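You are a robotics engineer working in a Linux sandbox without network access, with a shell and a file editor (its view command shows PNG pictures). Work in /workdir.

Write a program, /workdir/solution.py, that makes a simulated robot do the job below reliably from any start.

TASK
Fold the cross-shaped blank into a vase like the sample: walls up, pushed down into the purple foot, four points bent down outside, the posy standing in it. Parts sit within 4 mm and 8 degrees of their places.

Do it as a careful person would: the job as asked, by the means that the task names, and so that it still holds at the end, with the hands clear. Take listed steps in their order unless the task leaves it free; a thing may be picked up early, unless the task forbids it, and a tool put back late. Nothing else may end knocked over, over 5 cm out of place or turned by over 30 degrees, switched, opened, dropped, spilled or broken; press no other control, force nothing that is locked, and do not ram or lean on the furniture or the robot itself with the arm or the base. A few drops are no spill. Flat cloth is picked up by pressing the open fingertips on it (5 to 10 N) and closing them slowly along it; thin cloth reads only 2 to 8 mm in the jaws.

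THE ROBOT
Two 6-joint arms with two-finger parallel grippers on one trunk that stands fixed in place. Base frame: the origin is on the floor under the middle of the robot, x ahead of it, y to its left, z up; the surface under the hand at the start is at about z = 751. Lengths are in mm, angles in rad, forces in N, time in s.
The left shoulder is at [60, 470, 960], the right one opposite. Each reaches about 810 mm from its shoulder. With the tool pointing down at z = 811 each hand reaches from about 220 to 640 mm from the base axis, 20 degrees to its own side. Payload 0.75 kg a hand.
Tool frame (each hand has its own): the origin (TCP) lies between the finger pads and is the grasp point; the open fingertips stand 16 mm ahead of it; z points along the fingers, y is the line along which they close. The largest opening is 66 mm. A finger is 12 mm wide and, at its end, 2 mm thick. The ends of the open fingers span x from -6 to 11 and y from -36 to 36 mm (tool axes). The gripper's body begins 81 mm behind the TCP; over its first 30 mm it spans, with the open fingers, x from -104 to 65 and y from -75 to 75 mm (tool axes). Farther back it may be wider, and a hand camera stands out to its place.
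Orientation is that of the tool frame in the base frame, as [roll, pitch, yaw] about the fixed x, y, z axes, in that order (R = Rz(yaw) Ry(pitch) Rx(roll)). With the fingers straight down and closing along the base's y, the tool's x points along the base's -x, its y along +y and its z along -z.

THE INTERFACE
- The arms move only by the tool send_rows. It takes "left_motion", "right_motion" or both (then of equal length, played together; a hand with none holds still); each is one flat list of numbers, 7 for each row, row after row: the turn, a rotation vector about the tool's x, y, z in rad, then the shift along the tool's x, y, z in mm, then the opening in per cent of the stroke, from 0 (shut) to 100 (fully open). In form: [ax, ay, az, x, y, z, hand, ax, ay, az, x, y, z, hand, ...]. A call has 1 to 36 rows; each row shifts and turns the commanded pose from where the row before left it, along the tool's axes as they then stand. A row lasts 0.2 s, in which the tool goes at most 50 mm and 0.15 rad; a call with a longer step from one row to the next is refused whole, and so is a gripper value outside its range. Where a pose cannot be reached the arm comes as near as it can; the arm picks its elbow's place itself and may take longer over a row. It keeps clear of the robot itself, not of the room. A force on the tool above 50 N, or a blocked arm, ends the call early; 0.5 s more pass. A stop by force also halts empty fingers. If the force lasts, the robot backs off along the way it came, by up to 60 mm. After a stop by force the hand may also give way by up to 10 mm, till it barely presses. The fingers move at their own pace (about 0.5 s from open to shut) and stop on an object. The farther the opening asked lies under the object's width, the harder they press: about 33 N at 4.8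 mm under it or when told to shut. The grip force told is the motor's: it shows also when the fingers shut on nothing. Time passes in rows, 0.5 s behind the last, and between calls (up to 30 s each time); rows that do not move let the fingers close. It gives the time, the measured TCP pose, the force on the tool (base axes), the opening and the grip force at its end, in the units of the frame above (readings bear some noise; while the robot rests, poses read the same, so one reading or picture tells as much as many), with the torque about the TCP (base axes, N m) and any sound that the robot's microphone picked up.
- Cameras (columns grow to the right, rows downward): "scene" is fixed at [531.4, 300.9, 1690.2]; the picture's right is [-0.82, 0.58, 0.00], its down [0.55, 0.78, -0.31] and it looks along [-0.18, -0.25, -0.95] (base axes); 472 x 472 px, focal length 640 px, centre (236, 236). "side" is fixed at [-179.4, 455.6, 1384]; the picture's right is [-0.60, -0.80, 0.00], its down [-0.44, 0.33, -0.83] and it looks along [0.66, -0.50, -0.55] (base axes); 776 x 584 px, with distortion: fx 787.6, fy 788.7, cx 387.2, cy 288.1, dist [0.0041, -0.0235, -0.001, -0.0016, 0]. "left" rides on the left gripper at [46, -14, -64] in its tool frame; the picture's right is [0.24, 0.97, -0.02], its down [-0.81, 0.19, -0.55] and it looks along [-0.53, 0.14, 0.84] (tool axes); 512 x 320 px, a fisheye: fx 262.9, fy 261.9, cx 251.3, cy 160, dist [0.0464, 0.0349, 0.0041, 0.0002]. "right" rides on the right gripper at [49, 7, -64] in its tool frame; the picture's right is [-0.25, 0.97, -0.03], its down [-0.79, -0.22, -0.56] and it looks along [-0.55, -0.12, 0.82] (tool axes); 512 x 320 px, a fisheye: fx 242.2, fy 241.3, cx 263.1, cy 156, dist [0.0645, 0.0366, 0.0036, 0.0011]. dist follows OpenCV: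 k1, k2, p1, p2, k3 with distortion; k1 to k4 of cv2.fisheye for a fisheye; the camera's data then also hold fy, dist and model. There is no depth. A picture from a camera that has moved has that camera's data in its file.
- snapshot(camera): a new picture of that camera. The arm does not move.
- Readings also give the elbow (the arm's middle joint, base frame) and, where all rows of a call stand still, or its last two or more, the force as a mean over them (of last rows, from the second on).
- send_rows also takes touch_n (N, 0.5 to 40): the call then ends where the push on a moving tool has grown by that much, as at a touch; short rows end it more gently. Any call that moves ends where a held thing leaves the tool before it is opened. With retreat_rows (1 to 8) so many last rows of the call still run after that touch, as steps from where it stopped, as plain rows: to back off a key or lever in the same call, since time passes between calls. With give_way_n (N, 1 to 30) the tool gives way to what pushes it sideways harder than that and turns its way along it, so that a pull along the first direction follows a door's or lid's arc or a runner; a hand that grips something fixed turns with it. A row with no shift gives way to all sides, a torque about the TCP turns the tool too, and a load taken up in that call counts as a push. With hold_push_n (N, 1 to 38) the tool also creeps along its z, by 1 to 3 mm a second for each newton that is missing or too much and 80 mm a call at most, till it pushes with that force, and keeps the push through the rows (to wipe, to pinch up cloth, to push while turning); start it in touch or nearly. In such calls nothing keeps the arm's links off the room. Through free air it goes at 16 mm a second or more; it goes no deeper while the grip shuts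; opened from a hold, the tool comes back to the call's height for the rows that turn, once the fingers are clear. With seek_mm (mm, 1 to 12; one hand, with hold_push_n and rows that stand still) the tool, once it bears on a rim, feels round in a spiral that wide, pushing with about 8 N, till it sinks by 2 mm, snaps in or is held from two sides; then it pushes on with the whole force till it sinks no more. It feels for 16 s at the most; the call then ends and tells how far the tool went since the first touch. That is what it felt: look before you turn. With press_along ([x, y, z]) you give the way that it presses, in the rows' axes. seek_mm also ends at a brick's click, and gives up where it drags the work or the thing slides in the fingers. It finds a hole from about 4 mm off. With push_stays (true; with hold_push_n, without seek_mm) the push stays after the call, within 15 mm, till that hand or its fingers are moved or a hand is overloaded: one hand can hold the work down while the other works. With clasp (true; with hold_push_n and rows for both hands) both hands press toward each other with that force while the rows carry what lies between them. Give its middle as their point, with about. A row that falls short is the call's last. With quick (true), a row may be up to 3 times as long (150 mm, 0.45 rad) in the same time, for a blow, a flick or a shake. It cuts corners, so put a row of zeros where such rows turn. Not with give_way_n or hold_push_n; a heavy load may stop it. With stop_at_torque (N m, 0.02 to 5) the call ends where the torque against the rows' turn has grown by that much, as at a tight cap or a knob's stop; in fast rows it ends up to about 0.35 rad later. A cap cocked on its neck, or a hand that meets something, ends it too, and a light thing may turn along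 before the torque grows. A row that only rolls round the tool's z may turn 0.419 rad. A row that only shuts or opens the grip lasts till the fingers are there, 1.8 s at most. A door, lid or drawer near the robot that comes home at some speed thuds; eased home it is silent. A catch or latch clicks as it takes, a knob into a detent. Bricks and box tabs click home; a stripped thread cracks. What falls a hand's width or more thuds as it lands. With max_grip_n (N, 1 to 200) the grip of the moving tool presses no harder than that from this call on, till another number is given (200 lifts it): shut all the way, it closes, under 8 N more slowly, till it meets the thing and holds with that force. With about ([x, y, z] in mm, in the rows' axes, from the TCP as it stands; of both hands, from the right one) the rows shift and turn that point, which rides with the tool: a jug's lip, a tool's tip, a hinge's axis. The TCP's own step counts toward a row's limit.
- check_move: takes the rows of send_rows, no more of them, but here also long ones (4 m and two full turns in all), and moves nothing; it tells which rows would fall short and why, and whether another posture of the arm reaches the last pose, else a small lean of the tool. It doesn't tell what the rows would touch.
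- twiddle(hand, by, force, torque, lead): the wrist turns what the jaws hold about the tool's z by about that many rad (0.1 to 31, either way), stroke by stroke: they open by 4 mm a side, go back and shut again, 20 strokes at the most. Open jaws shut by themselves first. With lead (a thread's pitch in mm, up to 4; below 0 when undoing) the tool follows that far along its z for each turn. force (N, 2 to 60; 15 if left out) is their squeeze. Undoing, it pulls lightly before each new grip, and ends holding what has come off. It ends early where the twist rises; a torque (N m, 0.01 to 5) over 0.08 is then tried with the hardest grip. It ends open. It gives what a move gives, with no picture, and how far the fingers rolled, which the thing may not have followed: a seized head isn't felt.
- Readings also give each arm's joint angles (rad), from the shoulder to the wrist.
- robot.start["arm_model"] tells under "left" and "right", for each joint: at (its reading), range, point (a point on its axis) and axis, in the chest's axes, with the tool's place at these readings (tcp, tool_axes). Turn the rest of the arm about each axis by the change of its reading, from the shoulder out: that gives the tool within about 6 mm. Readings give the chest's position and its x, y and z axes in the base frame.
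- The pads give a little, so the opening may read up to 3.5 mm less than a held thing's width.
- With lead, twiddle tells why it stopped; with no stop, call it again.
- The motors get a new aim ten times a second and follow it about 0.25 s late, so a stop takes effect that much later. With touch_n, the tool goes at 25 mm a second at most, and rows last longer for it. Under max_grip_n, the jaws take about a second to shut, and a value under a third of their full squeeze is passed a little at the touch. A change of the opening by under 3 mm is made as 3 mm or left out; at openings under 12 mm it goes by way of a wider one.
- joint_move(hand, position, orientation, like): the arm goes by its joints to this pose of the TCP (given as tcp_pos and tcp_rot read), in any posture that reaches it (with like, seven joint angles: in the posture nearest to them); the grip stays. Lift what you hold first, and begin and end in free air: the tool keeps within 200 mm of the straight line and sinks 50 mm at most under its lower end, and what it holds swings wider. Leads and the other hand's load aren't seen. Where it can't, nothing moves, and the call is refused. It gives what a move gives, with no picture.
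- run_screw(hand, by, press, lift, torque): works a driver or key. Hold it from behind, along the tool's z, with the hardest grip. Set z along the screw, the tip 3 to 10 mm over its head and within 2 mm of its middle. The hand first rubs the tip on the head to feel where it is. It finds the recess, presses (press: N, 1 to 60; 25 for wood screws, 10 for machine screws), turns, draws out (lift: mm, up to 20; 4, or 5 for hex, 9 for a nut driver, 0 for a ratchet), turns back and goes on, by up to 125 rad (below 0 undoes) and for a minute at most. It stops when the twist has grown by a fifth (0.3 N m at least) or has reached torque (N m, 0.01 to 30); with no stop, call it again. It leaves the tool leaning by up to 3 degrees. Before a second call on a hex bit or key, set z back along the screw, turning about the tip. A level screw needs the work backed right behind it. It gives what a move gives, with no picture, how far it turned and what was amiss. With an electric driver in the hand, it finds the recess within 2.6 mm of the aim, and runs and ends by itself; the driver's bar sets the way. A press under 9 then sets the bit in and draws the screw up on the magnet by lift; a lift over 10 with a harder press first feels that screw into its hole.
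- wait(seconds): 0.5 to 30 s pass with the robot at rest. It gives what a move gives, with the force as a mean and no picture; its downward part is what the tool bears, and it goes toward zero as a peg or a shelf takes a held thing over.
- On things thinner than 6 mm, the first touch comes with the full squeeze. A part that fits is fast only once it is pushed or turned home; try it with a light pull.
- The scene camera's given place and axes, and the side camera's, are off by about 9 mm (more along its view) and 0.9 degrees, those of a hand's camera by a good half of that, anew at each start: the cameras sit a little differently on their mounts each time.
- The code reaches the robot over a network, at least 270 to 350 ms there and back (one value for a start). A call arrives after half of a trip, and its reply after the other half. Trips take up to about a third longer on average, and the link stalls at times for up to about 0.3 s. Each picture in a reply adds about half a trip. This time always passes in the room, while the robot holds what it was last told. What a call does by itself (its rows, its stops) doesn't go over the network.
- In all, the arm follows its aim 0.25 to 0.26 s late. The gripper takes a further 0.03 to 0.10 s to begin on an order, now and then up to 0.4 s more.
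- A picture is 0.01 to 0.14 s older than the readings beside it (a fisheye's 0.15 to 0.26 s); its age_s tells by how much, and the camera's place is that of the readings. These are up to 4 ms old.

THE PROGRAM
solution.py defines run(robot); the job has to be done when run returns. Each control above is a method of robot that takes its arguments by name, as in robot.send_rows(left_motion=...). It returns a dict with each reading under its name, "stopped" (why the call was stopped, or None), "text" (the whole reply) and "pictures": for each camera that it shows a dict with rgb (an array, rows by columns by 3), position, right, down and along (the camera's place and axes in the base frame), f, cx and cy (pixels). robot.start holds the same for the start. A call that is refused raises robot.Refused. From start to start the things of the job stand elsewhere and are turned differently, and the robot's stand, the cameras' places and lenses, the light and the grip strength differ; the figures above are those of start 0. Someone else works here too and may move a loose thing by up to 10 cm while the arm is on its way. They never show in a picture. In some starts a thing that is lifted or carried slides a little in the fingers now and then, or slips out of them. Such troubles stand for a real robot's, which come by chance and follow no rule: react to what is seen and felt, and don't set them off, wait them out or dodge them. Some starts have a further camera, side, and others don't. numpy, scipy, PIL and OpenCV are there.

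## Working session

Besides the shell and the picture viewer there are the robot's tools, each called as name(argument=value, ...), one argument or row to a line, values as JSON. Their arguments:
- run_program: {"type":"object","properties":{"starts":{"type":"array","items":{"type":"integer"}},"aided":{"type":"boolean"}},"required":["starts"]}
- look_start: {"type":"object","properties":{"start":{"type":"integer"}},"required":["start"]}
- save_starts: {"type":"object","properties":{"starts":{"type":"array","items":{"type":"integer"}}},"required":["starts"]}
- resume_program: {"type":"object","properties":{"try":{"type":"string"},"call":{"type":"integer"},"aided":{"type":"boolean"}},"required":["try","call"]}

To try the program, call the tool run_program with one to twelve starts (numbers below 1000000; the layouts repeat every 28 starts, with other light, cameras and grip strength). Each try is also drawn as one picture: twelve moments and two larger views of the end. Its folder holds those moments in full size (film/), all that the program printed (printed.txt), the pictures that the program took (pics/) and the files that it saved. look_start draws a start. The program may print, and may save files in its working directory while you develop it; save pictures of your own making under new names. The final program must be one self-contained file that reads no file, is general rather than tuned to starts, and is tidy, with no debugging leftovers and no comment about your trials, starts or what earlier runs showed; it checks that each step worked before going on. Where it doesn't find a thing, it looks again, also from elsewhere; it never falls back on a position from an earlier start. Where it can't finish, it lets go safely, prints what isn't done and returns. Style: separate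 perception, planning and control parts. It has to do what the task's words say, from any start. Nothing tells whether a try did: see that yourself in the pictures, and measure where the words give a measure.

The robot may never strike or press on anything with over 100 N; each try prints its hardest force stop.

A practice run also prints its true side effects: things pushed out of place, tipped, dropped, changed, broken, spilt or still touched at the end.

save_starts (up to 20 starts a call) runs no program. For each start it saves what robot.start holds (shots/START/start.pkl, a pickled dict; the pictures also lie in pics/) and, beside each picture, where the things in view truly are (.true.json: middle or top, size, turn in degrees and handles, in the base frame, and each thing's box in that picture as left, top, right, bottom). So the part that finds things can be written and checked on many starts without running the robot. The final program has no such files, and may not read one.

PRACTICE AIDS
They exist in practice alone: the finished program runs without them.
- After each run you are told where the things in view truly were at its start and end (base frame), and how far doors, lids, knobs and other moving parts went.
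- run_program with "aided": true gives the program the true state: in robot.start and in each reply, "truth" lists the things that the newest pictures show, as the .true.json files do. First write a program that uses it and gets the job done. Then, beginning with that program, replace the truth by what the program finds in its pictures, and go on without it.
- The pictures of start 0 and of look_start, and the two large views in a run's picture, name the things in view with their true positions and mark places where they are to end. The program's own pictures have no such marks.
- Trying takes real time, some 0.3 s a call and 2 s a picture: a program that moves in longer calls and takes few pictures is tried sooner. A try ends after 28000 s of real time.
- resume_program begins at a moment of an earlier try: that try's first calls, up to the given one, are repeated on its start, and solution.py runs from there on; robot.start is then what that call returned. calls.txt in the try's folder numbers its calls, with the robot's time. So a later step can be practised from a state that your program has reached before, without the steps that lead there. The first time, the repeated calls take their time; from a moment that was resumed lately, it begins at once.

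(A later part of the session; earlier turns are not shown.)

View /workdir/v/a.png

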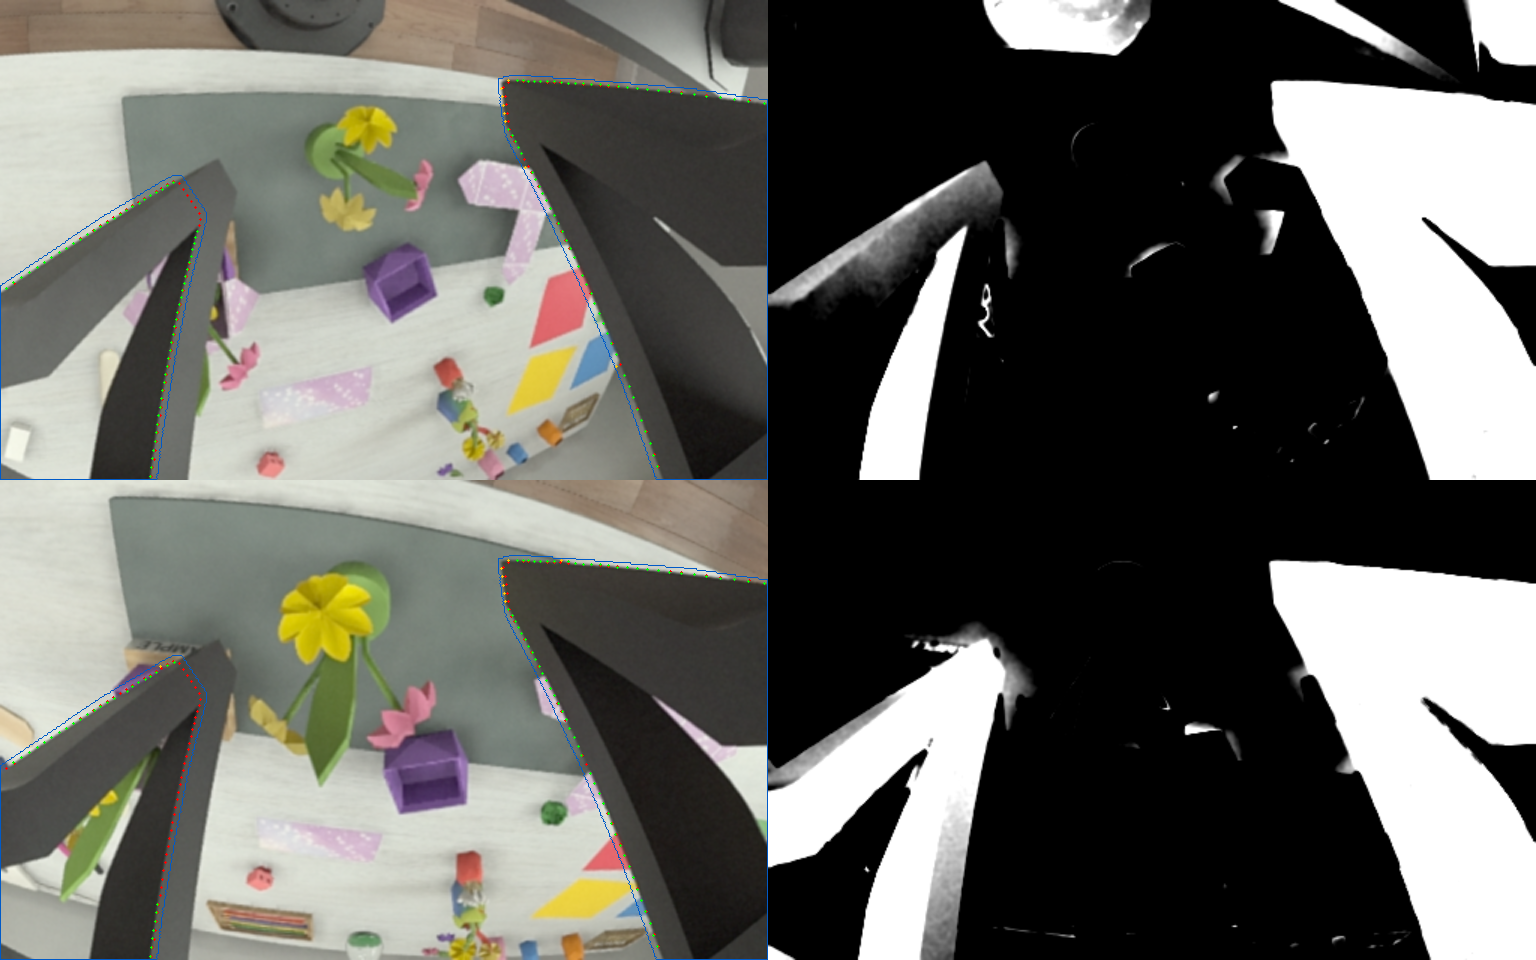

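```bash
cd /workdir && wc -l src/*.py && cat src/00_head.py src/10_arm.py src/20_vision.py
```

```text
   161 src/00_head.py
   115 src/10_arm.py
   267 src/20_vision.py
   295 src/30_shapes.py
   281 src/35_find.py
   201 src/40_control.py
   220 src/50_plan.py
   378 src/55_motions.py
   198 src/60_skills.py
   191 src/70_job.py
  2307 total
"""Fold a cross-shaped card blank into a vase in its purple foot and stand the posy in it.

Parts: geometry, arm model, perception, control, planning, and the job's steps.
Lengths are in mm and angles in rad; a pose is a pair (position, rotation matrix).
"""
import contextlib
import itertools
from collections import namedtuple

import cv2
import numpy as np
from scipy.spatial import ConvexHull

# ======================================================================================
# Geometry
# ======================================================================================

DEG = np.pi / 180
QUARTER = np.pi / 2
UP = np.array([0.0, 0.0, 1.0])
ORIGIN = (np.zeros(3), np.eye(3))


class Setback(Exception):
    """A step did not work out."""


class Slip(Setback):
    """A held thing has left the fingers."""


def rot_x(a):
    c, s = np.cos(a), np.sin(a)
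    return np.array([[1, 0, 0], [0, c, -s], [0, s, c]])


def rot_y(a):
    c, s = np.cos(a), np.sin(a)
    return np.array([[c, 0, s], [0, 1, 0], [-s, 0, c]])


def rot_z(a):
    c, s = np.cos(a), np.sin(a)
    return np.array([[c, -s, 0], [s, c, 0], [0, 0, 1]])


def turn(vector):
    """Rotation matrix of a rotation vector."""
    return cv2.Rodrigues(np.array(vector, float))[0]


def turn_vector(rot):
    """Rotation vector of a rotation matrix."""
    skew = np.array([rot[2, 1] - rot[1, 2], rot[0, 2] - rot[2, 0], rot[1, 0] - rot[0, 1]]) / 2
    sine, cosine = np.linalg.norm(skew), (np.trace(rot) - 1) / 2
    if sine < 1e-7:
        return skew if cosine > 0 else cv2.Rodrigues(np.array(rot))[0].ravel()
    return skew * np.arctan2(sine, cosine) / sine


def length(v):
    return np.linalg.norm(v, axis=-1)


def apart(a, b):
    """Level distance between points."""
    return length((a - b)[..., :2])


def unit(v):
    v = np.asarray(v, float)
    return v / np.maximum(length(v), 1e-9)[..., None]


def heading(angle):
    """Level unit vector at a bearing."""
    return np.array([np.cos(angle), np.sin(angle), 0.0])


def bearing(v):
    return np.arctan2(v[1], v[0])


def wrap(angle, period=2 * np.pi):
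    return (angle + period / 2) % period - period / 2


def ramp(value, zero, one):
    """0 at `zero`, 1 at `one`, straight between and level beyond."""
    return np.clip((value - zero) / (one - zero), 0, 1)


def place(pose, points):
    return np.asarray(points, float) @ pose[1].T + pose[0]


def unplace(pose, points):
    return (np.asarray(points, float) - pose[0]) @ pose[1]


def compose(a, b):
    return a[0] + a[1] @ b[0], a[1] @ b[1]


def invert(pose):
    return -pose[0] @ pose[1], pose[1].T


def nudged(pose, change):
    """The pose shifted and turned along its own axes by six small numbers."""
    return compose(pose, (change[:3], turn(change[3:])))


def blend(a, b, share):
    return a[0] + share * (b[0] - a[0]), a[1] @ turn(share * turn_vector(a[1].T @ b[1]))


def shifted(pose, shift):
    return pose[0] + shift, pose[1]


def backed(pose, distance):
    """A tool pose drawn back along its fingers."""
    return shifted(pose, -distance * pose[1][:, 2])


def pose_distance(a, b, lever=200.0):
    return max(length(a[0] - b[0]), lever * length(turn_vector(a[1].T @ b[1])))


def in_between(steps, spacing):
    """(pose, opening) steps, filled in so that none is longer than `spacing`."""
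    filled = [steps[0]]
    for (a, gap_a), (b, gap_b) in zip(steps, steps[1:]):
        for share in np.linspace(0, 1, int(pose_distance(a, b) / spacing) + 2)[1:]:
            filled.append((blend(a, b, share), gap_a + share * (gap_b - gap_a)))
    return filled


def tool_axes(pointing, closing):
    """Tool rotation with the fingers along `pointing` that close along `closing`."""
    z = unit(pointing)
    x = unit(np.cross(closing, z))
    return np.column_stack([x, np.cross(z, x), z])


def grid(*ranges):
    """All combinations of the given coordinates, one to a row."""
    return np.stack(np.meshgrid(*ranges, indexing="ij"), -1).reshape(-1, len(ranges)).astype(float)


def ring(radius, height, count=24):
    angles = np.arange(count) * 2 * np.pi / count
    return np.column_stack([radius * np.cos(angles), radius * np.sin(angles), np.full(count, height)])


def four_ways(points):
    """Points together with their copies at each quarter turn about the vertical."""
    return np.concatenate([np.asarray(points, float) @ rot_z(k * QUARTER).T for k in range(4)])


# ======================================================================================
# Arm model
# ======================================================================================

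SIDES = ("left", "right")
SHOULDER = {"left": np.array([60.0, 470.0, 960.0]), "right": np.array([60.0, -470.0, 960.0])}
JOINT_SIGNS = {"left": np.array([-1, 1, 1, -1, 1, -1]), "right": np.ones(6)}
JOINT_MIN = np.array([-1.35, -0.5, 0.62, -2.9, -1.72, -2.9])
JOINT_MAX = np.array([1.35, 1.14, 2.95, 2.9, 2.1, 2.9])
UPPER_ARM, UPPER_ARM_SKEW, FOREARM, HAND = 305.85, 0.196, 300.0, 199.8
FLANGE = np.array([[0.0, 0.0, 1.0], [0.0, 1.0, 0.0], [-1.0, 0.0, 0.0]])
STIFFNESS = np.array([43.0, 265.0, 227.0, 78.0, 37.0, 10.4]) * 1000
FULL_GAP = 66.0


def nearer_shoulder(point):
    return min(SHOULDER.values(), key=lambda shoulder: apart(shoulder, point))


def arm_links(side, q):
    """Elbow, wrist and tool rotation at the joint angles q."""
    base = rot_z(q[0])
    lean = q[1] + UPPER_ARM_SKEW
    elbow = SHOULDER[side] + base @ [UPPER_ARM * np.sin(lean), 0, UPPER_ARM * np.cos(lean)]
    forearm = base @ rot_y(q[1] + q[2] - QUARTER)
    rot = forearm @ rot_x(q[3]) @ rot_y(q[4]) @ rot_x(q[5]) @ FLANGE
    return elbow, elbow + FOREARM * forearm[:, 0], rot


def tool_pose(side, q):
    _, wrist, rot = arm_links(side, q)
    return wrist + HAND * rot[:, 2], rot


def within_reach(side, pose):
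    """A tool pose, drawn so far toward the shoulder that the elbow stays bent."""
    wrist = backed(pose, HAND)[0] - SHOULDER[side]
    return shifted(pose, -unit(wrist) * max(length(wrist) - (UPPER_ARM + FOREARM - 6), 0))


def both_postures(side, pose):
    """Joint angles of a tool pose, with the wrist bent one way and the other."""
    wrist = backed(pose, HAND)[0] - SHOULDER[side]
    span = np.clip(length(wrist), 50, UPPER_ARM + FOREARM - 0.01)
    at_shoulder = np.arccos((UPPER_ARM**2 + span**2 - FOREARM**2) / (2 * UPPER_ARM * span))
    at_elbow = np.arccos((UPPER_ARM**2 + FOREARM**2 - span**2) / (2 * UPPER_ARM * FOREARM))
    arm = [bearing(wrist),
           np.arctan2(length(wrist[:2]), wrist[2]) - at_shoulder - UPPER_ARM_SKEW,
           np.pi - at_elbow + UPPER_ARM_SKEW]
    m = (rot_z(arm[0]) @ rot_y(arm[1] + arm[2] - QUARTER)).T @ pose[1] @ FLANGE.T
    bend = np.arccos(np.clip(m[0, 0], -1, 1))
    return [np.array(arm + [np.arctan2(s * m[1, 0], -s * m[2, 0]), s * bend,
                            np.arctan2(s * m[0, 1], s * m[0, 2])]) for s in (1, -1)]


def joint_angles(side, pose, near=None):
    """Joint angles of a tool pose (of the two wrist postures the one nearer to `near`)."""
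    postures = both_postures(side, pose)
    if near is None:
        return min(postures, key=lambda q: abs(q[3]))
    postures = [near + wrap(q - near) for q in postures]
    return min(postures, key=lambda q: length(q - near))


def joint_give(side, q, force):
    """How far the joints' commands must lead for the tool to push with a force."""
    position = tool_pose(side, q)[0]
    levers = np.array([tool_pose(side, q + step)[0] - position for step in 1e-4 * np.eye(6)]) * 1e4
    return levers @ force / STIFFNESS


def joint_room(q):
    """Distance of a posture from the nearest joint limit; negative where it is out of reach."""
    return min((q - JOINT_MIN).min(), (JOINT_MAX - q).min())


# Cross-sections of one finger in the tool's axes: z, x from, x to, y from, y to (y from its pad).
FINGER_CUTS = np.array([[15.3, -1.15, 8.6, 0, 2.1], [-42, -21.8, 20.1, 5.8, 27],
                        [-48, -23, 22, 5.8, 36], [-60, -23, 22, 5.8, 39], [-81, -23, 22, 5.8, 34]])
FINGERTIP = np.array([3.7, 0.0, 15.5])


def finger_cut(cut, gap, sign, count=2):
    z, x0, x1, y0, y1 = cut
    return grid(np.linspace(x0, x1, count), sign * (gap / 2 + np.linspace(y0, y1, count)), [z])


def shell(low, high, step=16):
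    """Points on the faces of a box."""
    points = grid(*(np.linspace(a, b, int((b - a) / step) + 2) for a, b in zip(low, high)))
    return points[((points == low) | (points == high)).any(1)]


HAND_BODY = np.concatenate([shell([-33, -75, -105], [33, 75, -81]),
                            shell([36, -28, -81], [65, 28, -52]),
                            shell([-104, -25, -160], [-33, 25, -92], 22),
                            shell([-45, -35, -215], [40, 35, -105], 28)])
FINGER = np.concatenate([finger_cut(cut, 0, 1, 3)
                         for cut in [*np.linspace(*FINGER_CUTS[:2], 6), *FINGER_CUTS[2:]]])


def hand_points(gap):
    """Points on the hand, in the tool's axes."""
    finger = FINGER + [0, gap / 2, 0]
    return np.concatenate([HAND_BODY, finger, finger * [1, -1, 1]])


def link_points(side, q):
    """Points on the upper arm and the forearm."""
    elbow, wrist, _ = arm_links(side, q)
    links = [np.linspace(a, b, 10)[:, None] + ring(36, 0, 6) @ tool_axes(b - a, heading(q[0] + QUARTER)).T
             for a, b in ((SHOULDER[side], elbow), (elbow, wrist))]
    return np.reshape(links, (-1, 3))


# ======================================================================================
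# Perception: pictures, edges and least squares
# ======================================================================================

class Unknown:
    """Numbers that the pictures refine, with a Gaussian prior."""

    def __init__(self, value, spread):
        self.value = np.array(value, float)
        self.prior = self.value.copy()
        self.spread = np.broadcast_to(np.array(spread, float), self.value.shape).copy()


def pose_error(shift, angle):
    return Unknown(np.zeros(6), [shift] * 3 + [angle] * 3)


def told_pose(picture):
    """A camera's pose as its picture tells it."""
    u, _, v = np.linalg.svd(np.array([picture[k] for k in ("right", "down", "along")], float).T)
    return np.array(picture["position"], float), u @ v


def read_pose(reading, side):
    """A tool's pose as the motors tell it."""
    roll, pitch, yaw = reading[side + "_tcp_rot"]
    return np.array(reading[side + "_tcp_pos"], float), rot_z(yaw) @ rot_y(pitch) @ rot_x(roll)


class Lens:
    def __init__(self, picture):
        self.focal = np.array([picture["f"], picture.get("fy", picture["f"])], float)
        self.centre = np.array([picture["cx"], picture["cy"]], float) - 0.5
        self.fisheye = picture.get("model") == "fisheye"
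        self.dist = np.array(picture.get("dist", np.zeros(5)), float)

    def fisheye_gain(self, angle):
        k, square = self.dist, angle * angle
        return 1 + square * (k[0] + square * (k[1] + square * (k[2] + square * k[3])))

    def pixels(self, points):
        """Pixels of points given in the camera's axes."""
        if self.fisheye:
            off_axis = np.maximum(np.hypot(points[..., 0], points[..., 1]), 1e-9)
            angle = np.arctan2(off_axis, points[..., 2])
            flat = points[..., :2] * (angle * self.fisheye_gain(angle) / off_axis)[..., None]
        else:
            k1, k2, p1, p2, k3 = self.dist
            depth = np.maximum(points[..., 2], 1.0)
            x, y = points[..., 0] / depth, points[..., 1] / depth
            r2 = np.minimum(x * x + y * y, 1.0)
            gain = 1 + r2 * (k1 + r2 * (k2 + r2 * k3))
            flat = np.stack([x * gain + 2 * p1 * x * y + p2 * (r2 + 2 * x * x),
                             y * gain + 2 * p2 * x * y + p1 * (r2 + 2 * y * y)], -1)
        return flat * self.focal + self.centre


class FixedCamera:
    """A camera in the room, which sits a little off its told pose."""

    def __init__(self, name):
        self.name = name
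        self.error = pose_error(9, 0.9 * DEG)
        self.unknowns = [self.error]

    def anchor(self, picture, near):
        return told_pose(picture)

    def pose(self, told):
        return nudged(told, self.error.value)


class HandCamera:
    """A camera on a hand: both its mount and the arm's joint readings are a little off."""

    def __init__(self, side, mount):
        self.name = side
        self.told_mount = mount
        self.error = pose_error(5, 0.5 * DEG)
        self.joint_error = Unknown(np.zeros(6), np.array([1.2, 0.8, 0.8, 2.5, 2.5, 2.5]) * DEG)
        self.unknowns = [self.error, self.joint_error]

    def mount(self):
        return nudged(self.told_mount, self.error.value)

    def anchor(self, picture, near):
        """The joint readings at which a picture was taken."""
        return joint_angles(self.name, compose(told_pose(picture), invert(self.told_mount)), near)

    def pose(self, q):
        return compose(tool_pose(self.name, q + self.joint_error.value), self.mount())


def sample(image, pixels, outside=np.nan):
    """Values of a float picture between its pixels."""
    flat = np.asarray(pixels, np.float32).reshape(-1, 2)
    padded = np.resize(flat, (len(flat) // 1024 + 1, 1024, 2))
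    values = cv2.remap(image, padded[..., 0], padded[..., 1], cv2.INTER_LINEAR,
                       borderMode=cv2.BORDER_CONSTANT, borderValue=(outside,) * 4)
    values = values.reshape((-1,) + image.shape[2:])[:len(flat)]
    return values.reshape(np.shape(pixels)[:-1] + image.shape[2:])


def colour_maps(rgb):
    """How well each pixel fits each colour (0 to 1), judged against the table's white."""
    logs = np.log(cv2.GaussianBlur(rgb, (0, 0), 0.8) + 12)
    tones = np.dstack([logs.mean(2), (logs[..., 0] + logs[..., 2]) / 2 - logs[..., 1],
                       logs[..., 2] - logs[..., 0]])
    some = tones[::3, ::3].reshape(-1, 3)
    grey = some[(np.abs(some[:, 1]) < 0.11) & (np.abs(some[:, 2]) < 0.3)]
    grey = grey if len(grey) > 100 else some
    white = np.median(grey[grey[:, 0] > np.percentile(grey[:, 0], 95) - 0.3], axis=0)
    light, magenta, blue = np.moveaxis(tones - white, 2, 0)
    plain = ramp(np.abs(magenta + 0.02), 0.2, 0.12)
    lilac = ramp(magenta, 0.04, 0.09) * ramp(magenta, 0.33, 0.26) * ramp(blue, -0.3, -0.18)
    lilac = cv2.morphologyEx(lilac, cv2.MORPH_OPEN, np.ones((3, 3), np.uint8))
    lilac = cv2.morphologyEx(lilac, cv2.MORPH_CLOSE, np.ones((5, 5), np.uint8))
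    glare = ramp(rgb.max(2), 240, 252) * ramp(rgb.min(2), 170, 200)
    return {
        "board": ramp(light, -0.25, -0.42) * ramp(light, -1.35, -1.1) * plain * ramp(blue, -0.25, -0.15),
        "table": ramp(light, -0.55, -0.35) * ramp(np.abs(magenta), 0.1, 0.06),
        "dark": ramp(light, -0.25, -0.45) * plain,
        "black": ramp(light, -0.9, -1.15) * plain,
        "lilac": lilac,
        "card": np.maximum(lilac, 0.7 * glare),
        "purple": ramp(magenta, 0.24, 0.34) * ramp(blue, -0.18, -0.05),
        "pink": ramp(magenta, 0.2, 0.3) * ramp(blue, -0.15, -0.25) * ramp(blue, -0.9, -0.75),
        "green": ramp(magenta, -0.17, -0.28) * ramp(blue - 1.7 * magenta, -0.05, 0.1),
        "yellow": ramp(magenta, -0.1, -0.18) * ramp(blue - 1.7 * magenta, -0.02, -0.15),
    }


THING_COLOURS = ("lilac", "purple", "pink", "green", "yellow")


class View:
    """One picture with its camera's geometry."""

    def __init__(self, camera, picture, near=None, gap=None):
        self.camera = camera
        self.lens = Lens(picture)
        self.anchor = camera.anchor(picture, near)
        self.gap = gap
        self.rgb = cv2.GaussianBlur(np.asarray(picture["rgb"], np.float32), (0, 0), 0.6)
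        self.chroma = (self.rgb @ np.float32([1, -2, 1]))[..., None]
        self.maps = colour_maps(self.rgb)
        self.coloured = np.minimum(sum(self.maps[colour] for colour in THING_COLOURS), 1)
        self.clear = np.ones(self.rgb.shape[:2], np.float32)
        self.play = pose_error(0.5, 0.12 * DEG) if gap is not None else pose_error(0.8, 1e-6)
        self.unknowns = camera.unknowns + [self.play]

    def pose(self):
        return nudged(self.camera.pose(self.anchor), self.play.value)

    def project(self, points):
        return self.lens.pixels(unplace(self.pose(), points))

    def hide(self, points, radius):
        """Mark the pixels that are covered by balls round points."""
        sizes = radius * self.lens.focal[0] / length(points - self.pose()[0])
        for (u, v), size in zip(np.clip(self.project(points), -3000, 3000), sizes):
            cv2.circle(self.clear, (int(u), int(v)), int(size) + 1, 0, -1)

    def evidence(self, colour):
        """A map with 1 where a colour shows, -1 where background does, 0 where it may be hidden."""
        own = self.maps[colour]
        return (own - (1 - own) * (1 - self.coloured)) * self.clear


def edge_samples(edges, step):
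    """Points along edges (start, end, a point inside); each with one ahead and one inward."""
    start, end, inner = np.moveaxis(np.reshape(edges, (-1, 3, 3)), 1, 0)
    counts = np.maximum(length(end - start) // step, 1).astype(int)
    edge = np.repeat(np.arange(len(counts)), counts)
    shares = (np.arange(len(edge)) - (np.cumsum(counts) - counts)[edge] + 0.5) / counts[edge]
    points = start[edge] + shares[:, None] * (end - start)[edge]
    return np.stack([points, points + 0.2 * unit(end - start)[edge],
                     points + 0.2 * unit(inner[edge] - points)], 1)


class Outline:
    """The edges of one shape as found in one view, within `span` pixels of where expected."""

    NOISE = 0.6

    def __init__(self, view, shape, span):
        self.view, self.shape, self.span = view, shape, span
        self.unknowns = shape.depends_on(view)
        samples = shape.rim(view)
        at, ahead, inward = np.moveaxis(shape.pixels(view, samples), 1, 0)
        normals = unit(ahead - at)[:, ::-1] * [1, -1]
        normals *= np.where(((inward - at) * normals).sum(1) > 0, -1, 1)[:, None]
        image, inside, outside, unhidden = shape.looks(view)
        in_sight = (sample(unhidden, at - 2.5 * normals, 0) > 0.5) & (sample(unhidden, at + 4 * normals, 0) > 0.5)
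        at, normals, self.expected = at[in_sight], normals[in_sight], samples[in_sight, 0]
        rows, offsets = self.steps(at, normals, image, inside, outside)
        self.points, self.normals = self.expected[rows], normals[rows]
        self.pixels = at[rows] + self.normals * offsets[:, None]

    def steps(self, at, normals, image, inside, outside):
        """Which samples have a step from `inside` to `outside` along their normal, and how far off."""
        offsets = np.arange(-self.span - 3, self.span + 3.1, 0.5)
        line = at[:, None] + normals[:, None] * offsets[:, None]
        colours = sample(image, line)
        contrast = length(colours[:, 3:-7] - colours[:, 7:-3])
        before, here, after = contrast[:, :-2], contrast[:, 1:-1], contrast[:, 2:]
        fitting = sample(inside, line[:, 1:-11], 0) * sample(outside, line[:, 11:-1], 0)
        peak = (here >= before) & (here > after) & (here > 8) & (fitting > 0.35)
        score = np.where(peak, fitting * np.sqrt(here), 0) / (1 + 0.5 * (offsets[6:-6] / self.span) ** 2)
        rows = np.flatnonzero(score.max(1) > 0)
        best = rows, score[rows].argmax(1)
        fine = (before[best] - after[best]) / (before[best] - 2 * here[best] + after[best]) / 4
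        return rows, offsets[6:-6][best[1]] + fine

    def misfit(self):
        """Distances in pixels between the shape's edges and the found ones."""
        return ((self.shape.pixels(self.view, self.points) - self.pixels) * self.normals).sum(1)

    def matches(self, tolerance=1.2):
        return int((np.abs(self.misfit()) < tolerance).sum())


def merit(outlines, tolerance=1.2):
    """Edge points found where the shapes have them, less half of those in sight that are not."""
    return sum(1.5 * outline.matches(tolerance) - 0.5 * len(outline.expected) for outline in outlines)


def support(outlines):
    """Share of the edge points in sight that were found where the shapes have them."""
    return sum(o.matches() for o in outlines) / max(sum(len(o.expected) for o in outlines), 40)


def adjust(outlines, free, rounds=3):
    """Robust Gauss-Newton fit of the free unknowns."""
    ends = np.cumsum([len(u.value) for u in free])
    columns = {id(u): np.arange(end - len(u.value), end) for u, end in zip(free, ends)}
    spread = np.concatenate([u.spread for u in free])
    for _ in range(rounds):
        normal = np.eye(len(spread))
        slope = np.concatenate([u.value - u.prior for u in free]) / spread
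        for outline in outlines:
            own = [u for u in outline.unknowns if id(u) in columns]
            if not own or not len(outline.points):
                continue
            misfit, jacobian = outline.misfit(), []
            for unknown in own:
                for i, step in enumerate(unknown.spread * 1e-4):
                    unknown.value[i] += step
                    jacobian.append((outline.misfit() - misfit) * 1e4)
                    unknown.value[i] -= step
            weight = 1 / (1 + (misfit / max(0.5, outline.span / 5)) ** 2) / Outline.NOISE**2
            jacobian, index = np.array(jacobian), np.concatenate([columns[id(u)] for u in own])
            normal[np.ix_(index, index)] += (jacobian * weight) @ jacobian.T
            slope[index] += (jacobian * weight) @ misfit
        change = np.linalg.solve(normal, slope) * spread
        for unknown in free:
            unknown.value -= change[columns[id(unknown)]]


def fit(pairs, free, spans=(10, 5, 3), earlier=()):
    """Fit unknowns to (view, shape) pairs and earlier outlines, seeking edges in ever narrower bands."""
    for span in spans:
        outlines = [Outline(view, shape, span) for view, shape in pairs]
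        adjust([*outlines, *earlier], free)
    return outlines
```

```bash
cd /workdir && cat src/30_shapes.py src/35_find.py
```

```text
# ======================================================================================
# Perception: the shapes of the things
# ======================================================================================

class Solid:
    """A convex body, for the edges that bound it as seen from a point."""

    def __init__(self, *corners):
        self.corners = np.concatenate(corners)
        self.middle = self.corners.mean(0)
        hull = ConvexHull(self.corners)
        self.planes = hull.equations
        self.edges = np.array([[face, other, *np.delete(hull.simplices[face], k)]
                               for face, others in enumerate(hull.neighbors)
                               for k, other in enumerate(others) if face < other])

    def contour(self, eye):
        facing = self.planes @ np.append(eye, 1) > 0
        ends = self.edges[facing[self.edges[:, 0]] != facing[self.edges[:, 1]], 2:]
        return [(a, b, self.middle) for a, b in self.corners[ends]]


def inward_as_seen(samples, eye):
    """For edge samples, the inward direction that is square to the edge and the line of sight."""
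    at, ahead, inward = np.moveaxis(samples, 1, 0)
    across = unit(np.cross(ahead - at, at - eye))
    return across * np.sign(((inward - at) * across).sum(1))[:, None]


def spots_in(corners):
    """A few points well inside a convex part, its middle first."""
    middle = np.mean(corners, axis=0)
    return np.vstack([middle, middle + 0.7 * (corners[::len(corners) // 13 + 1] - middle)])


class Shape:
    """A thing at a position, with a yaw and a lean (a level rotation vector)."""

    NAME, COLOUR = "", ""
    STEP = 3.0
    SHORTLIST = 300
    MIDDLE, VIEW_DISTANCE = 30 * UP, 220.0
    PERIOD = 2 * np.pi
    SPREAD = (30, 30, 15, 15 * DEG, 2 * DEG, 2 * DEG)
    SOLIDS = ()

    def __init__(self, pose=ORIGIN):
        self.where = Unknown(np.zeros(6), self.SPREAD)
        self.unknowns = [self.where]
        self.put(pose)

    def put(self, pose):
        """Take a pose as the best guess."""
        axis = np.cross(UP, pose[1][:, 2])
        lean = unit(axis) * np.arctan2(length(axis), pose[1][2, 2])
        self.where.value[:] = self.where.prior[:] = [*pose[0], bearing((turn(-lean) @ pose[1])[:, 0]), *lean[:2]]

    def restore(self, values):
        for unknown, value in zip(self.unknowns, values):
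            unknown.value[:] = unknown.prior[:] = value

    @property
    def position(self):
        return self.where.value[:3].copy()

    @property
    def yaw(self):
        return self.where.value[3]

    @property
    def lean(self):
        return length(self.where.value[4:])

    def pose(self):
        return self.position, turn([*self.where.value[4:], 0]) @ rot_z(self.yaw)

    def world(self, points):
        return place(self.pose(), points)

    def pixels(self, view, points):
        return view.project(self.world(points))

    def depends_on(self, view):
        return view.unknowns + self.unknowns

    def rim(self, view):
        """Edge samples along the outline that a view should show."""
        eye = unplace(self.pose(), view.pose()[0])
        return edge_samples([edge for solid in self.SOLIDS for edge in solid.contour(eye)], self.STEP)

    def looks(self, view):
        """The picture in which edges are sought, and maps of inside, outside and unhidden."""
        own = view.maps[self.COLOUR]
        return view.chroma, own, (1 - own) * view.clear, (1 - view.coloured + own) * view.clear

    def hull(self):
        """Its outermost points, in its own axes."""
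        return self.SOLIDS[0].corners

    def stances(self):
        """The ways in which it can rest on a level top: a rotation and its origin's height."""
        return [(np.eye(3), 0.0)]


class Board(Shape):
    """The folding board; its origin is the middle of its top and its y runs along it."""

    NAME, STEP = "board", 10.0
    SPREAD = (30, 30, 15, 15 * DEG, 0.02 * DEG, 0.02 * DEG)
    HALF = np.array([100.0, 290.0])
    THICKNESS, STAND_HEIGHT, STAND_HALF = 8.0, 30.0, 25.0
    SOLIDS = (Solid(grid([-100.2, 100.2], [-290.7, 290.7], [-7.5, -1.5])),)

    def looks(self, view):
        return view.rgb, view.maps["dark"] * view.clear, view.maps["table"], (1 - view.coloured) * view.clear

    def margin(self, points):
        """How far points lie inside its edge."""
        return (self.HALF - np.abs(unplace(self.pose(), points)[..., :2])).min(-1)


class Foot(Shape):
    """The purple foot; its origin is the middle of its underside."""

    NAME, COLOUR, STEP, PERIOD = "foot", "purple", 2.5, QUARTER
    HEIGHT, RIM, SEAT = 37.0, 31.4, 4.0
    SOLIDS = (Solid(four_ways([[RIM, RIM, HEIGHT], [39, 0, 15], [30.5, 30.5, 0]])),)

    def spots(self):
        """Points of each colour, in its own axes."""
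        return [("purple", spots_in(self.SOLIDS[0].corners))]


class Posy(Shape):
    """The posy; its origin is the middle of its underside and its y is across the flat leaf."""

    NAME, COLOUR = "posy", "green"
    MIDDLE, VIEW_DISTANCE = 85 * UP, 235.0
    SPREAD = (30, 30, 2.5, 15 * DEG, 2 * DEG, 2 * DEG)
    RADIUS, HEIGHT = 23.1, 172.0
    STUMP = Solid(ring(18, 0), ring(RADIUS, 7.5), ring(RADIUS, 35.3))
    LEAF = Solid(grid([-8.1, 8.1], [-2.5, 2.5], [105, 150]), grid([-0.4, 0.4], [-2.5, 2.5], [HEIGHT]))
    SOLIDS = (STUMP, LEAF)
    FLOWERS = np.array([[-29.5, 18.2, 120], [1.6, -32.2, 113], [29.1, 17.8, 120.5]])

    @property
    def lies(self):
        return self.lean > 30 * DEG

    def spots(self):
        leaf = grid([0], [0], np.linspace(60, 160, 6))
        flowers = self.FLOWERS[:, None] + ring(7, 0, 3)
        return [("green", np.vstack([spots_in(self.STUMP.corners), leaf])),
                ("pink", flowers[0]), ("yellow", np.vstack(flowers[1:]))]

    def hull(self):
        return np.vstack([self.STUMP.corners, self.LEAF.corners, *(self.FLOWERS[:, None] + ring(19, -8, 6))])

    def stances(self):
        lying = [(rot_y(-84 * DEG) @ rot_z(-bearing(flower)), self.RADIUS) for flower in self.FLOWERS]
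        return super().stances() + lying


class Sample(Shape):
    """The finished sample on its plinth."""

    NAME, COLOUR, PERIOD = "sample", "purple", QUARTER
    PLINTH, HEIGHT = 19.0, 195.0
    SOLIDS = (Solid(Foot.SOLIDS[0].corners + PLINTH * UP),)

    def spots(self):
        return [("purple", spots_in(self.SOLIDS[0].corners)), ("card", ring(42, 92, 8)),
                ("green", grid([0], [0], np.linspace(110, 185, 8)))]


class Card(Shape):
    """The blank: a base with four walls, each with a point. Its origin is the middle of the base.

    A point on it is given as x and y in a panel's axes, and that panel's number.
    """

    NAME, COLOUR, STEP, PERIOD = "blank", "card", 4.0, QUARTER
    SHORTLIST = 1200
    MIDDLE, VIEW_DISTANCE = 40 * UP, 235.0
    HALF, WALL, POINT = 25.6, 74.4, 31.0
    PANELS = ([[(0, -HALF), (WALL, -HALF), (WALL, HALF), (0, HALF)]] * 4
              + [[(0, -24.5), (10, -24.5), (POINT, 0), (10, 24.5), (0, 24.5)]] * 4
              + [[(-HALF, -HALF), (HALF, -HALF), (HALF, HALF), (-HALF, HALF)]])

    def __init__(self):
        super().__init__()
        self.bends = Unknown(np.zeros(8), 4 * DEG)
        self.unknowns.append(self.bends)
        self.corners = [np.array([(*corner, n) for corner in panel]) for n, panel in enumerate(self.PANELS)]
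        self.samples = edge_samples([(a, b, panel.mean(0)) for panel in self.corners
                                     for a, b in zip(panel, np.roll(panel, 1, 0))], self.STEP)

    @property
    def walls(self):
        """How far each wall is raised."""
        return self.bends.value[:4]

    @property
    def points(self):
        """How far each point is bent outward from its wall."""
        return self.bends.value[4:]

    def bend(self, hinges, angle):
        """Take an angle as the best guess for some hinges (0 to 3 walls, 4 to 7 points)."""
        self.bends.value[hinges] = self.bends.prior[hinges] = angle

    @classmethod
    def wall_frame(cls, wall, angle):
        """A wall's axes: at the middle of its hinge, x along the wall and z off its inner face."""
        return cls.HALF * heading(wall * QUARTER), rot_z(wall * QUARTER) @ rot_y(-angle)

    def frames(self):
        walls = [self.wall_frame(wall, angle) for wall, angle in enumerate(self.walls)]
        points = [compose(wall, ([self.WALL, 0, 0], rot_y(angle))) for wall, angle in zip(walls, self.points)]
        return walls + points + [(np.zeros(3), np.eye(3))]

    def folded(self, points):
        """Points on the panels in the base's axes."""
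        origins, rots = (np.array(part)[np.rint(points[..., 2]).astype(int)] for part in zip(*self.frames()))
        return origins + (rots[..., :2] @ points[..., :2, None])[..., 0]

    def pixels(self, view, points):
        return super().pixels(view, self.folded(points))

    def covers(self, eye, rays):
        """Which rays from a point meet the card (all in the base's axes)."""
        met = np.zeros(len(rays), bool)
        for frame, panel in zip(self.frames(), self.corners):
            start, ways = unplace(frame, eye), rays @ frame[1]
            x, y = (start[:2] - ways[:, :2] * start[2] / (ways[:, 2:] + 1e-12)).T[..., None] - panel.T[:2, None]
            side = np.roll(panel, -1, 0) - panel
            met |= (side[:, 0] * y > side[:, 1] * x).all(1)
        return met

    def rim(self, view):
        eye = unplace(self.pose(), view.pose()[0])
        samples = self.folded(self.samples)
        rays, pixel = unit(samples[:, 0] - eye), inward_as_seen(samples, eye) / view.lens.focal[0]
        within, beside, beyond = (self.covers(eye, rays + count * pixel) for count in (4, -1, -5))
        return self.samples[within & ~beside & ~beyond]

    def looks(self, view):
        _, inside, _, unhidden = super().looks(view)
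        return view.rgb, inside, (1 - view.maps["lilac"]) * view.clear, unhidden

    def spots(self):
        return [("card", self.folded(np.vstack([spots_in(panel) for panel in self.corners[::-1]])))]

    def hull(self):
        return self.folded(self.samples[::4, 0])

    def stances(self):
        tilts = (0, 20 * DEG, max(self.walls.min(), 10 * DEG))
        return [(rot_y(tilt) @ rot_z(wall * QUARTER), self.HALF * np.sin(tilt))
                for tilt in tilts for wall in range(4 if tilt and np.ptp(self.walls) > 20 * DEG else 1)]


class Fingers:
    """The hand's own fingers as its camera sees them, given in the tool's axes."""

    def rim(self, view, step=1.5):
        eye = view.camera.mount()[0]
        ends = [Solid(*(finger_cut(cut, view.gap, sign) for cut in FINGER_CUTS[:2])) for sign in (1, -1)]
        return edge_samples([(a, b, inner) for end in ends for a, b, inner in end.contour(eye)
                             if max(a[2], b[2]) > 0], step)

    def looks(self, view):
        return view.rgb, view.maps["black"], 1 - view.maps["black"], np.ones_like(view.clear)

    def pixels(self, view, points):
        return view.lens.pixels(unplace(view.camera.mount(), points))

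    def depends_on(self, view):
        return [view.camera.error]

    def mask(self, view):
        """Mark the pixels that the fingers cover."""
        covered = np.zeros(view.clear.shape, np.uint8)
        cuts = np.concatenate([np.linspace(a, b, 4, endpoint=False) for a, b in zip(FINGER_CUTS, FINGER_CUTS[1:])])
        for sign in (1, -1):
            pixels = self.pixels(view, np.array([finger_cut(cut, view.gap, sign, 3) for cut in cuts]))
            pixels = np.round(np.clip(pixels, -3000, 3000)).astype(np.int32)
            for pair in zip(pixels, pixels[1:]):
                cv2.fillConvexPoly(covered, cv2.convexHull(np.concatenate(pair)), 1)
        view.clear = 1 - cv2.dilate(covered, np.ones((7, 7), np.uint8)).astype(np.float32)


FINGERS = Fingers()


# ======================================================================================
# Perception: finding the things
# ======================================================================================

TABLE_HEIGHT = 751.0


def spot_board(view):
    """The board's rough pose from one view, or None."""
    cell, height = 5.0, TABLE_HEIGHT + Board.THICKNESS
    xs, ys, steps = np.arange(120, 820, cell), np.arange(-640, 640, cell), np.arange(-69, 70) * cell
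    area = grid(xs, ys, [height]).reshape(len(xs), len(ys), 3)
    plan = sample((view.maps["board"] - view.maps["table"]) * view.clear, view.project(area), 0)
    matches = []
    for yaw in np.arange(-90, 90, 2.5) * DEG:
        beyond = -Board((np.zeros(3), rot_z(yaw))).margin(grid(steps, steps, [0])).reshape(len(steps), -1)
        inside, around = (beyond < 0) & (beyond > -35), (beyond > 0) & (beyond < 25)
        scores = cv2.filter2D(plan, -1, inside / inside.sum() - around / around.sum())
        matches.append((scores.max(), area.reshape(-1, 3)[scores.argmax()], rot_z(yaw)))
    score, *pose = max(matches, key=lambda match: match[0])
    return Board(pose) if score > 0.6 else None


def probes(thing, views):
    """For each view and each of a thing's colours: the view, its evidence, and the points of that colour."""
    return [(view, view.evidence(colour), points) for colour, points in thing.spots() for view in views]


def likeness(probed, positions, rot):
    """How well the views show a thing's colours if it is turned by `rot` and put at each position."""
    return np.mean([sample(evidence, view.project(positions[:, None] + points @ rot.T), 0).mean(1)
                    for view, evidence, points in probed], axis=0)


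def likely_poses(thing, views, floor, stances, sweep, count=1):
    """The best few distinct poses of a thing on one of the `floor` points, turned within `sweep`."""
    whole, found = probes(thing, views), []
    core = [(view, evidence, points[:1]) for view, evidence, points in whole[:len(views)]]
    for (stance, height), yaw in itertools.product(stances, np.arange(-sweep / 2, sweep / 2, 7.5 * DEG)):
        rot, positions = rot_z(yaw) @ stance, floor + height * UP
        positions = positions[np.argsort(-likeness(core, positions, rot))[:thing.SHORTLIST]]
        scores = likeness(whole, positions, rot)
        found += [(scores[i], positions[i], rot) for i in np.argsort(-scores)[:30]]
    poses = []
    for _, position, rot in sorted(found, key=lambda entry: -entry[0]):
        if all(length(position - p) > 25 or rot[:, 2] @ r[:, 2] < 0.8 for p, r in poses):
            poses.append((position, rot))
        if len(poses) == count:
            break
    return poses


class Fitting:
    """The result of fitting a thing's outline to views, within some spread of a guessed pose."""

    GROUNDED = (30, 30, 0.15, 15 * DEG, 0.15 * DEG, 0.15 * DEG)
    CENTRED = (0.25, 0.25, 5, 0.5 * DEG, 1 * DEG, 1 * DEG)

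    def __init__(self, thing, views, guess, hinges=(), spread=None):
        self.thing = thing
        before = [unknown.value.copy() for unknown in thing.unknowns]
        thing.put(guess)
        thing.where.spread[:] = spread or thing.SPREAD
        free = thing.unknowns + [view.play for view in views]
        for unknown in free:
            unknown.value[:] = unknown.prior
        pairs = [(view, thing) for view in views]
        if len(hinges):
            fit(pairs, [thing.where], (10, 5))
            for hinge in hinges:
                self.scan(views, hinge)
        outlines = fit(pairs, free)
        self.values = [unknown.value.copy() for unknown in thing.unknowns]
        self.support = support(outlines)
        position, rot = self.pose = thing.pose()
        self.score = self.support * likeness(probes(thing, views), position[None], rot)[0]
        thing.restore(before)

    def scan(self, views, hinge):
        """Set a hinge of the card to the angle at which the most edges are found."""
        def edges_found(angle):
            self.thing.bend(hinge, angle)
            return merit([Outline(view, self.thing, 4) for view in views], 4)

        self.thing.bend(hinge, max(np.arange(0, 100 if hinge < 4 else 130, 4 if hinge < 4 else 9) * DEG,
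                                   key=edges_found))


class Scene:
    """What is known of the things on the table."""

    def __init__(self, board, card):
        self.board, self.card, self.stand = board, card, card.position
        self.foot, self.posy, self.sample = Foot(), Posy(), Sample()
        self.loose = (self.foot, self.card, self.posy)
        # Things that must be measured again, each with those of its hinges that may have moved.
        self.doubtful = {}

    @classmethod
    def begun_from(cls, view):
        """The board and the flat blank on its stand as one view shows them, or None."""
        board, card = spot_board(view), Card()
        if not board:
            return None
        tops = board.world(grid(np.arange(-90, 91, 6), np.arange(-276, 277, 6), [Board.STAND_HEIGHT]))
        fitting = Fitting(card, [view], *likely_poses(card, [view], tops, card.stances(), QUARTER))
        card.put(fitting.pose)
        return cls(board, card) if fitting.support > 0.5 else None

    def floor(self, points):
        """Points dropped onto the board or the table."""
        heights = self.board.position[2] - Board.THICKNESS * (self.board.margin(points) < -12)
        return np.concatenate([points[..., :2], heights[..., None]], -1)

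    @staticmethod
    def unmoved(thing, views):
        """Whether views show a thing where it is thought to be, or too little of that place to tell."""
        spans = [np.clip(6 * view.lens.focal[0] // length(view.pose()[0] - thing.position), 4, 14) for view in views]
        outlines = [Outline(view, thing, span) for view, span in zip(views, spans)]
        return sum(o.matches(0.8 * o.span) - 0.6 * len(o.expected) for o in outlines) > -8

    def fitting(self, thing, views, guess, hinges):
        """A fitting from a guess; a foot that is well on the board stands flat on it."""
        position, rot = guess
        if thing is self.foot and self.board.margin(position) > 20 and position[2] < self.board.position[2] + 7:
            return Fitting(thing, views, (self.floor(position), rot_z(bearing(rot[:, 0]))), spread=Fitting.GROUNDED)
        return Fitting(thing, views, guess, hinges)

    def track(self, thing, views, hinges):
        """Fittings of a thing that is about where it is thought to be; deep in the foot, the blank is centred."""
        position, rot = thing.pose()
        if thing is self.card and self.deep_in_foot(thing):
            centred = self.foot.world(self.height_in_foot(thing) * UP), rot_z(self.square_to_foot(thing))
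            return [Fitting(thing, views, centred, hinges, Fitting.CENTRED)]
        nearby = position + grid(np.arange(-20, 21, 5), np.arange(-20, 21, 5), [0])
        guesses = [(position, rot)] + likely_poses(thing, views, nearby, [(rot, 0)], thing.PERIOD)
        return [self.fitting(thing, views, guess, hinges) for guess in guesses]

    def search(self, thing, views, hinges):
        """Fittings of a thing that may rest anywhere on the board or round it."""
        floor = self.floor(self.board.world(grid(np.arange(-200, 321, 8), np.arange(-440, 441, 8), [0])))
        if thing is not self.sample:
            floor = floor[length(floor - self.sample.position) > 65]
        if thing is self.card:
            for top in (self.stand, self.foot.position + 25 * UP):
                floor[length((floor - top)[:, :2]) < 35, 2] = top[2]
        guesses = likely_poses(thing, views, floor, thing.stances(), 2 * np.pi, 3)
        return [self.fitting(thing, views, guess, hinges) for guess in guesses]

    def locate(self, thing, views, anywhere=True):
        """Bring a thing's pose up to date, with what stands in it; tells whether the views show it."""
        hinges = self.doubtful.get(thing, ())
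        fittings = self.track(thing, views, hinges) if thing.position.any() else []
        if anywhere and not any(fitting.support > 0.6 for fitting in fittings):
            fittings += self.search(thing, views, hinges)
        if thing is not self.sample:
            fittings = [fitting for fitting in fittings if apart(fitting.pose[0], self.sample.position) > 50]
        best = max(fittings, key=lambda fitting: fitting.score, default=None)
        if not best or best.support < 0.45:
            return False
        self.move(thing, best.pose)
        thing.restore(best.values)
        return True

    def load(self, thing):
        """A thing with all that is carried along with it."""
        return self.together(thing) if thing is self.foot else [thing]

    def move(self, thing, pose):
        """Take a pose as the best guess for a thing; its load goes along."""
        change = compose(pose, invert(thing.pose()))
        for part in self.load(thing):
            part.put(compose(change, part.pose()))

    def height_in_foot(self, thing):
        return thing.position[2] - self.foot.position[2]

    def in_foot(self, thing):
        x, y, z = unplace(self.foot.pose(), thing.position)
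        return bool(thing.position.any()) and np.hypot(x, y) < 15 and z < Foot.HEIGHT + 8

    def deep_in_foot(self, thing):
        return self.in_foot(thing) and self.height_in_foot(thing) < Foot.SEAT + 9

    def square_to_foot(self, thing):
        """The yaw nearest to a thing's own at which it is square to the foot."""
        return thing.yaw + wrap(self.foot.yaw - thing.yaw, QUARTER)

    def together(self, thing):
        """The things that form one piece with a thing, the foot first."""
        piece = [other for other in self.loose if self.in_foot(other)]
        return piece if thing in piece else [thing]

    def doubt(self, thing, hinges=()):
        self.doubtful[thing] = sorted({*self.doubtful.get(thing, ()), *hinges})


# ======================================================================================
# Perception: calibration
# ======================================================================================

def seat_camera(view):
    """Find how a hand's camera sits on its mount from where a view shows the fingers."""
    eye, rot = view.camera.mount()
    samples = FINGERS.rim(view, 3)
    samples = samples[samples[:, 0, 2] > -20]
    at, inward = samples[:, 0], inward_as_seen(samples, eye)
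    best = np.zeros(3)
    for step, count, margin in ((2.0, 9, 1.5), (0.6, 3, 0.7)):
        shifts = np.arange(-count, count + 1) * step
        tries = best + grid(shifts, shifts, shifts)
        inner, outer = (view.lens.pixels((at + offset * inward - eye) @ rot - tries[:, None])
                        for offset in (margin, -margin))
        best = tries[(sample(view.maps["black"], inner, 0) - sample(view.maps["black"], outer, 0)).sum(1).argmax()]
    view.camera.error.value[:3] += best
    fit([(view, FINGERS)], [view.camera.error], (5, 3))
    FINGERS.mask(view)


def aim_roughly(view, scene, reach):
    """Turn a view by up to `reach` until the board and the blank lie where it shows them."""
    spots = scene.board.world(grid(np.arange(-130, 131, 20), np.arange(-320, 321, 20), [0]))
    on_board = scene.board.margin(spots) > 0
    contrast = view.maps["board"] - view.maps["table"]
    signs = [(spots[on_board], contrast * (1 - view.coloured)), (spots[~on_board], -contrast),
             (scene.card.world(scene.card.spots()[0][1]), 3 * view.evidence("card"))]
    best = np.zeros(3)
    for step, count in ((reach / 7, 7), (reach / 18, 2)):
        tilts = np.arange(-count, count + 1) * step
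        tries = best + grid(tilts, tilts, np.array([-2.5, 0, 2.5]) * step)
        turns = np.array([turn(vector) for vector in tries])
        scores = sum(sample(image * view.clear, view.lens.pixels(unplace(view.pose(), points) @ turns), 0).sum(1)
                     for points, image in signs)
        best = tries[scores.argmax()]
    view.play.value[3:] += best


class Calibration:
    """Fits the errors of cameras and joint readings together with the things' poses."""

    def __init__(self, scene):
        self.scene, self.views, self.outlines = scene, [], []
        self.things = [scene.board, scene.card]

    def count(self, camera):
        return sum(view.camera is camera for view in self.views)

    def pairs(self, views):
        return [(view, shape) for view in views for shape in self.things + [FINGERS] * (view.gap is not None)]

    def unknowns(self, views):
        return [thing.where for thing in self.things] + list(dict.fromkeys(u for v in views for u in v.unknowns))

    def add(self, views):
        for view in views:
            self.add_view(view)
            self.scene.stand = self.scene.card.position

    def add_view(self, view):
        """Take in a view, unless the board and the blank cannot be made out in it."""
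        free = self.unknowns(self.views + [view])
        before = [unknown.value.copy() for unknown in free]
        first = self.count(view.camera) == 0
        if first and view.gap is not None:
            seat_camera(view)
        aim_roughly(view, self.scene, (3 if view.gap is None else 10 if first else 6) * DEG)
        outlines = fit(self.pairs([view]), free, (12, 6, 3), self.outlines)
        if support(outlines[:2]) > 0.4:
            self.views.append(view)
            self.outlines += outlines
        else:
            for unknown, value in zip(free, before):
                unknown.value[:] = value

    def refine(self, things):
        """Fit all views anew, with further things in them."""
        self.things += things
        self.outlines = fit(self.pairs(self.views), self.unknowns(self.views), (4, 3))
        self.scene.stand = self.scene.card.position
```

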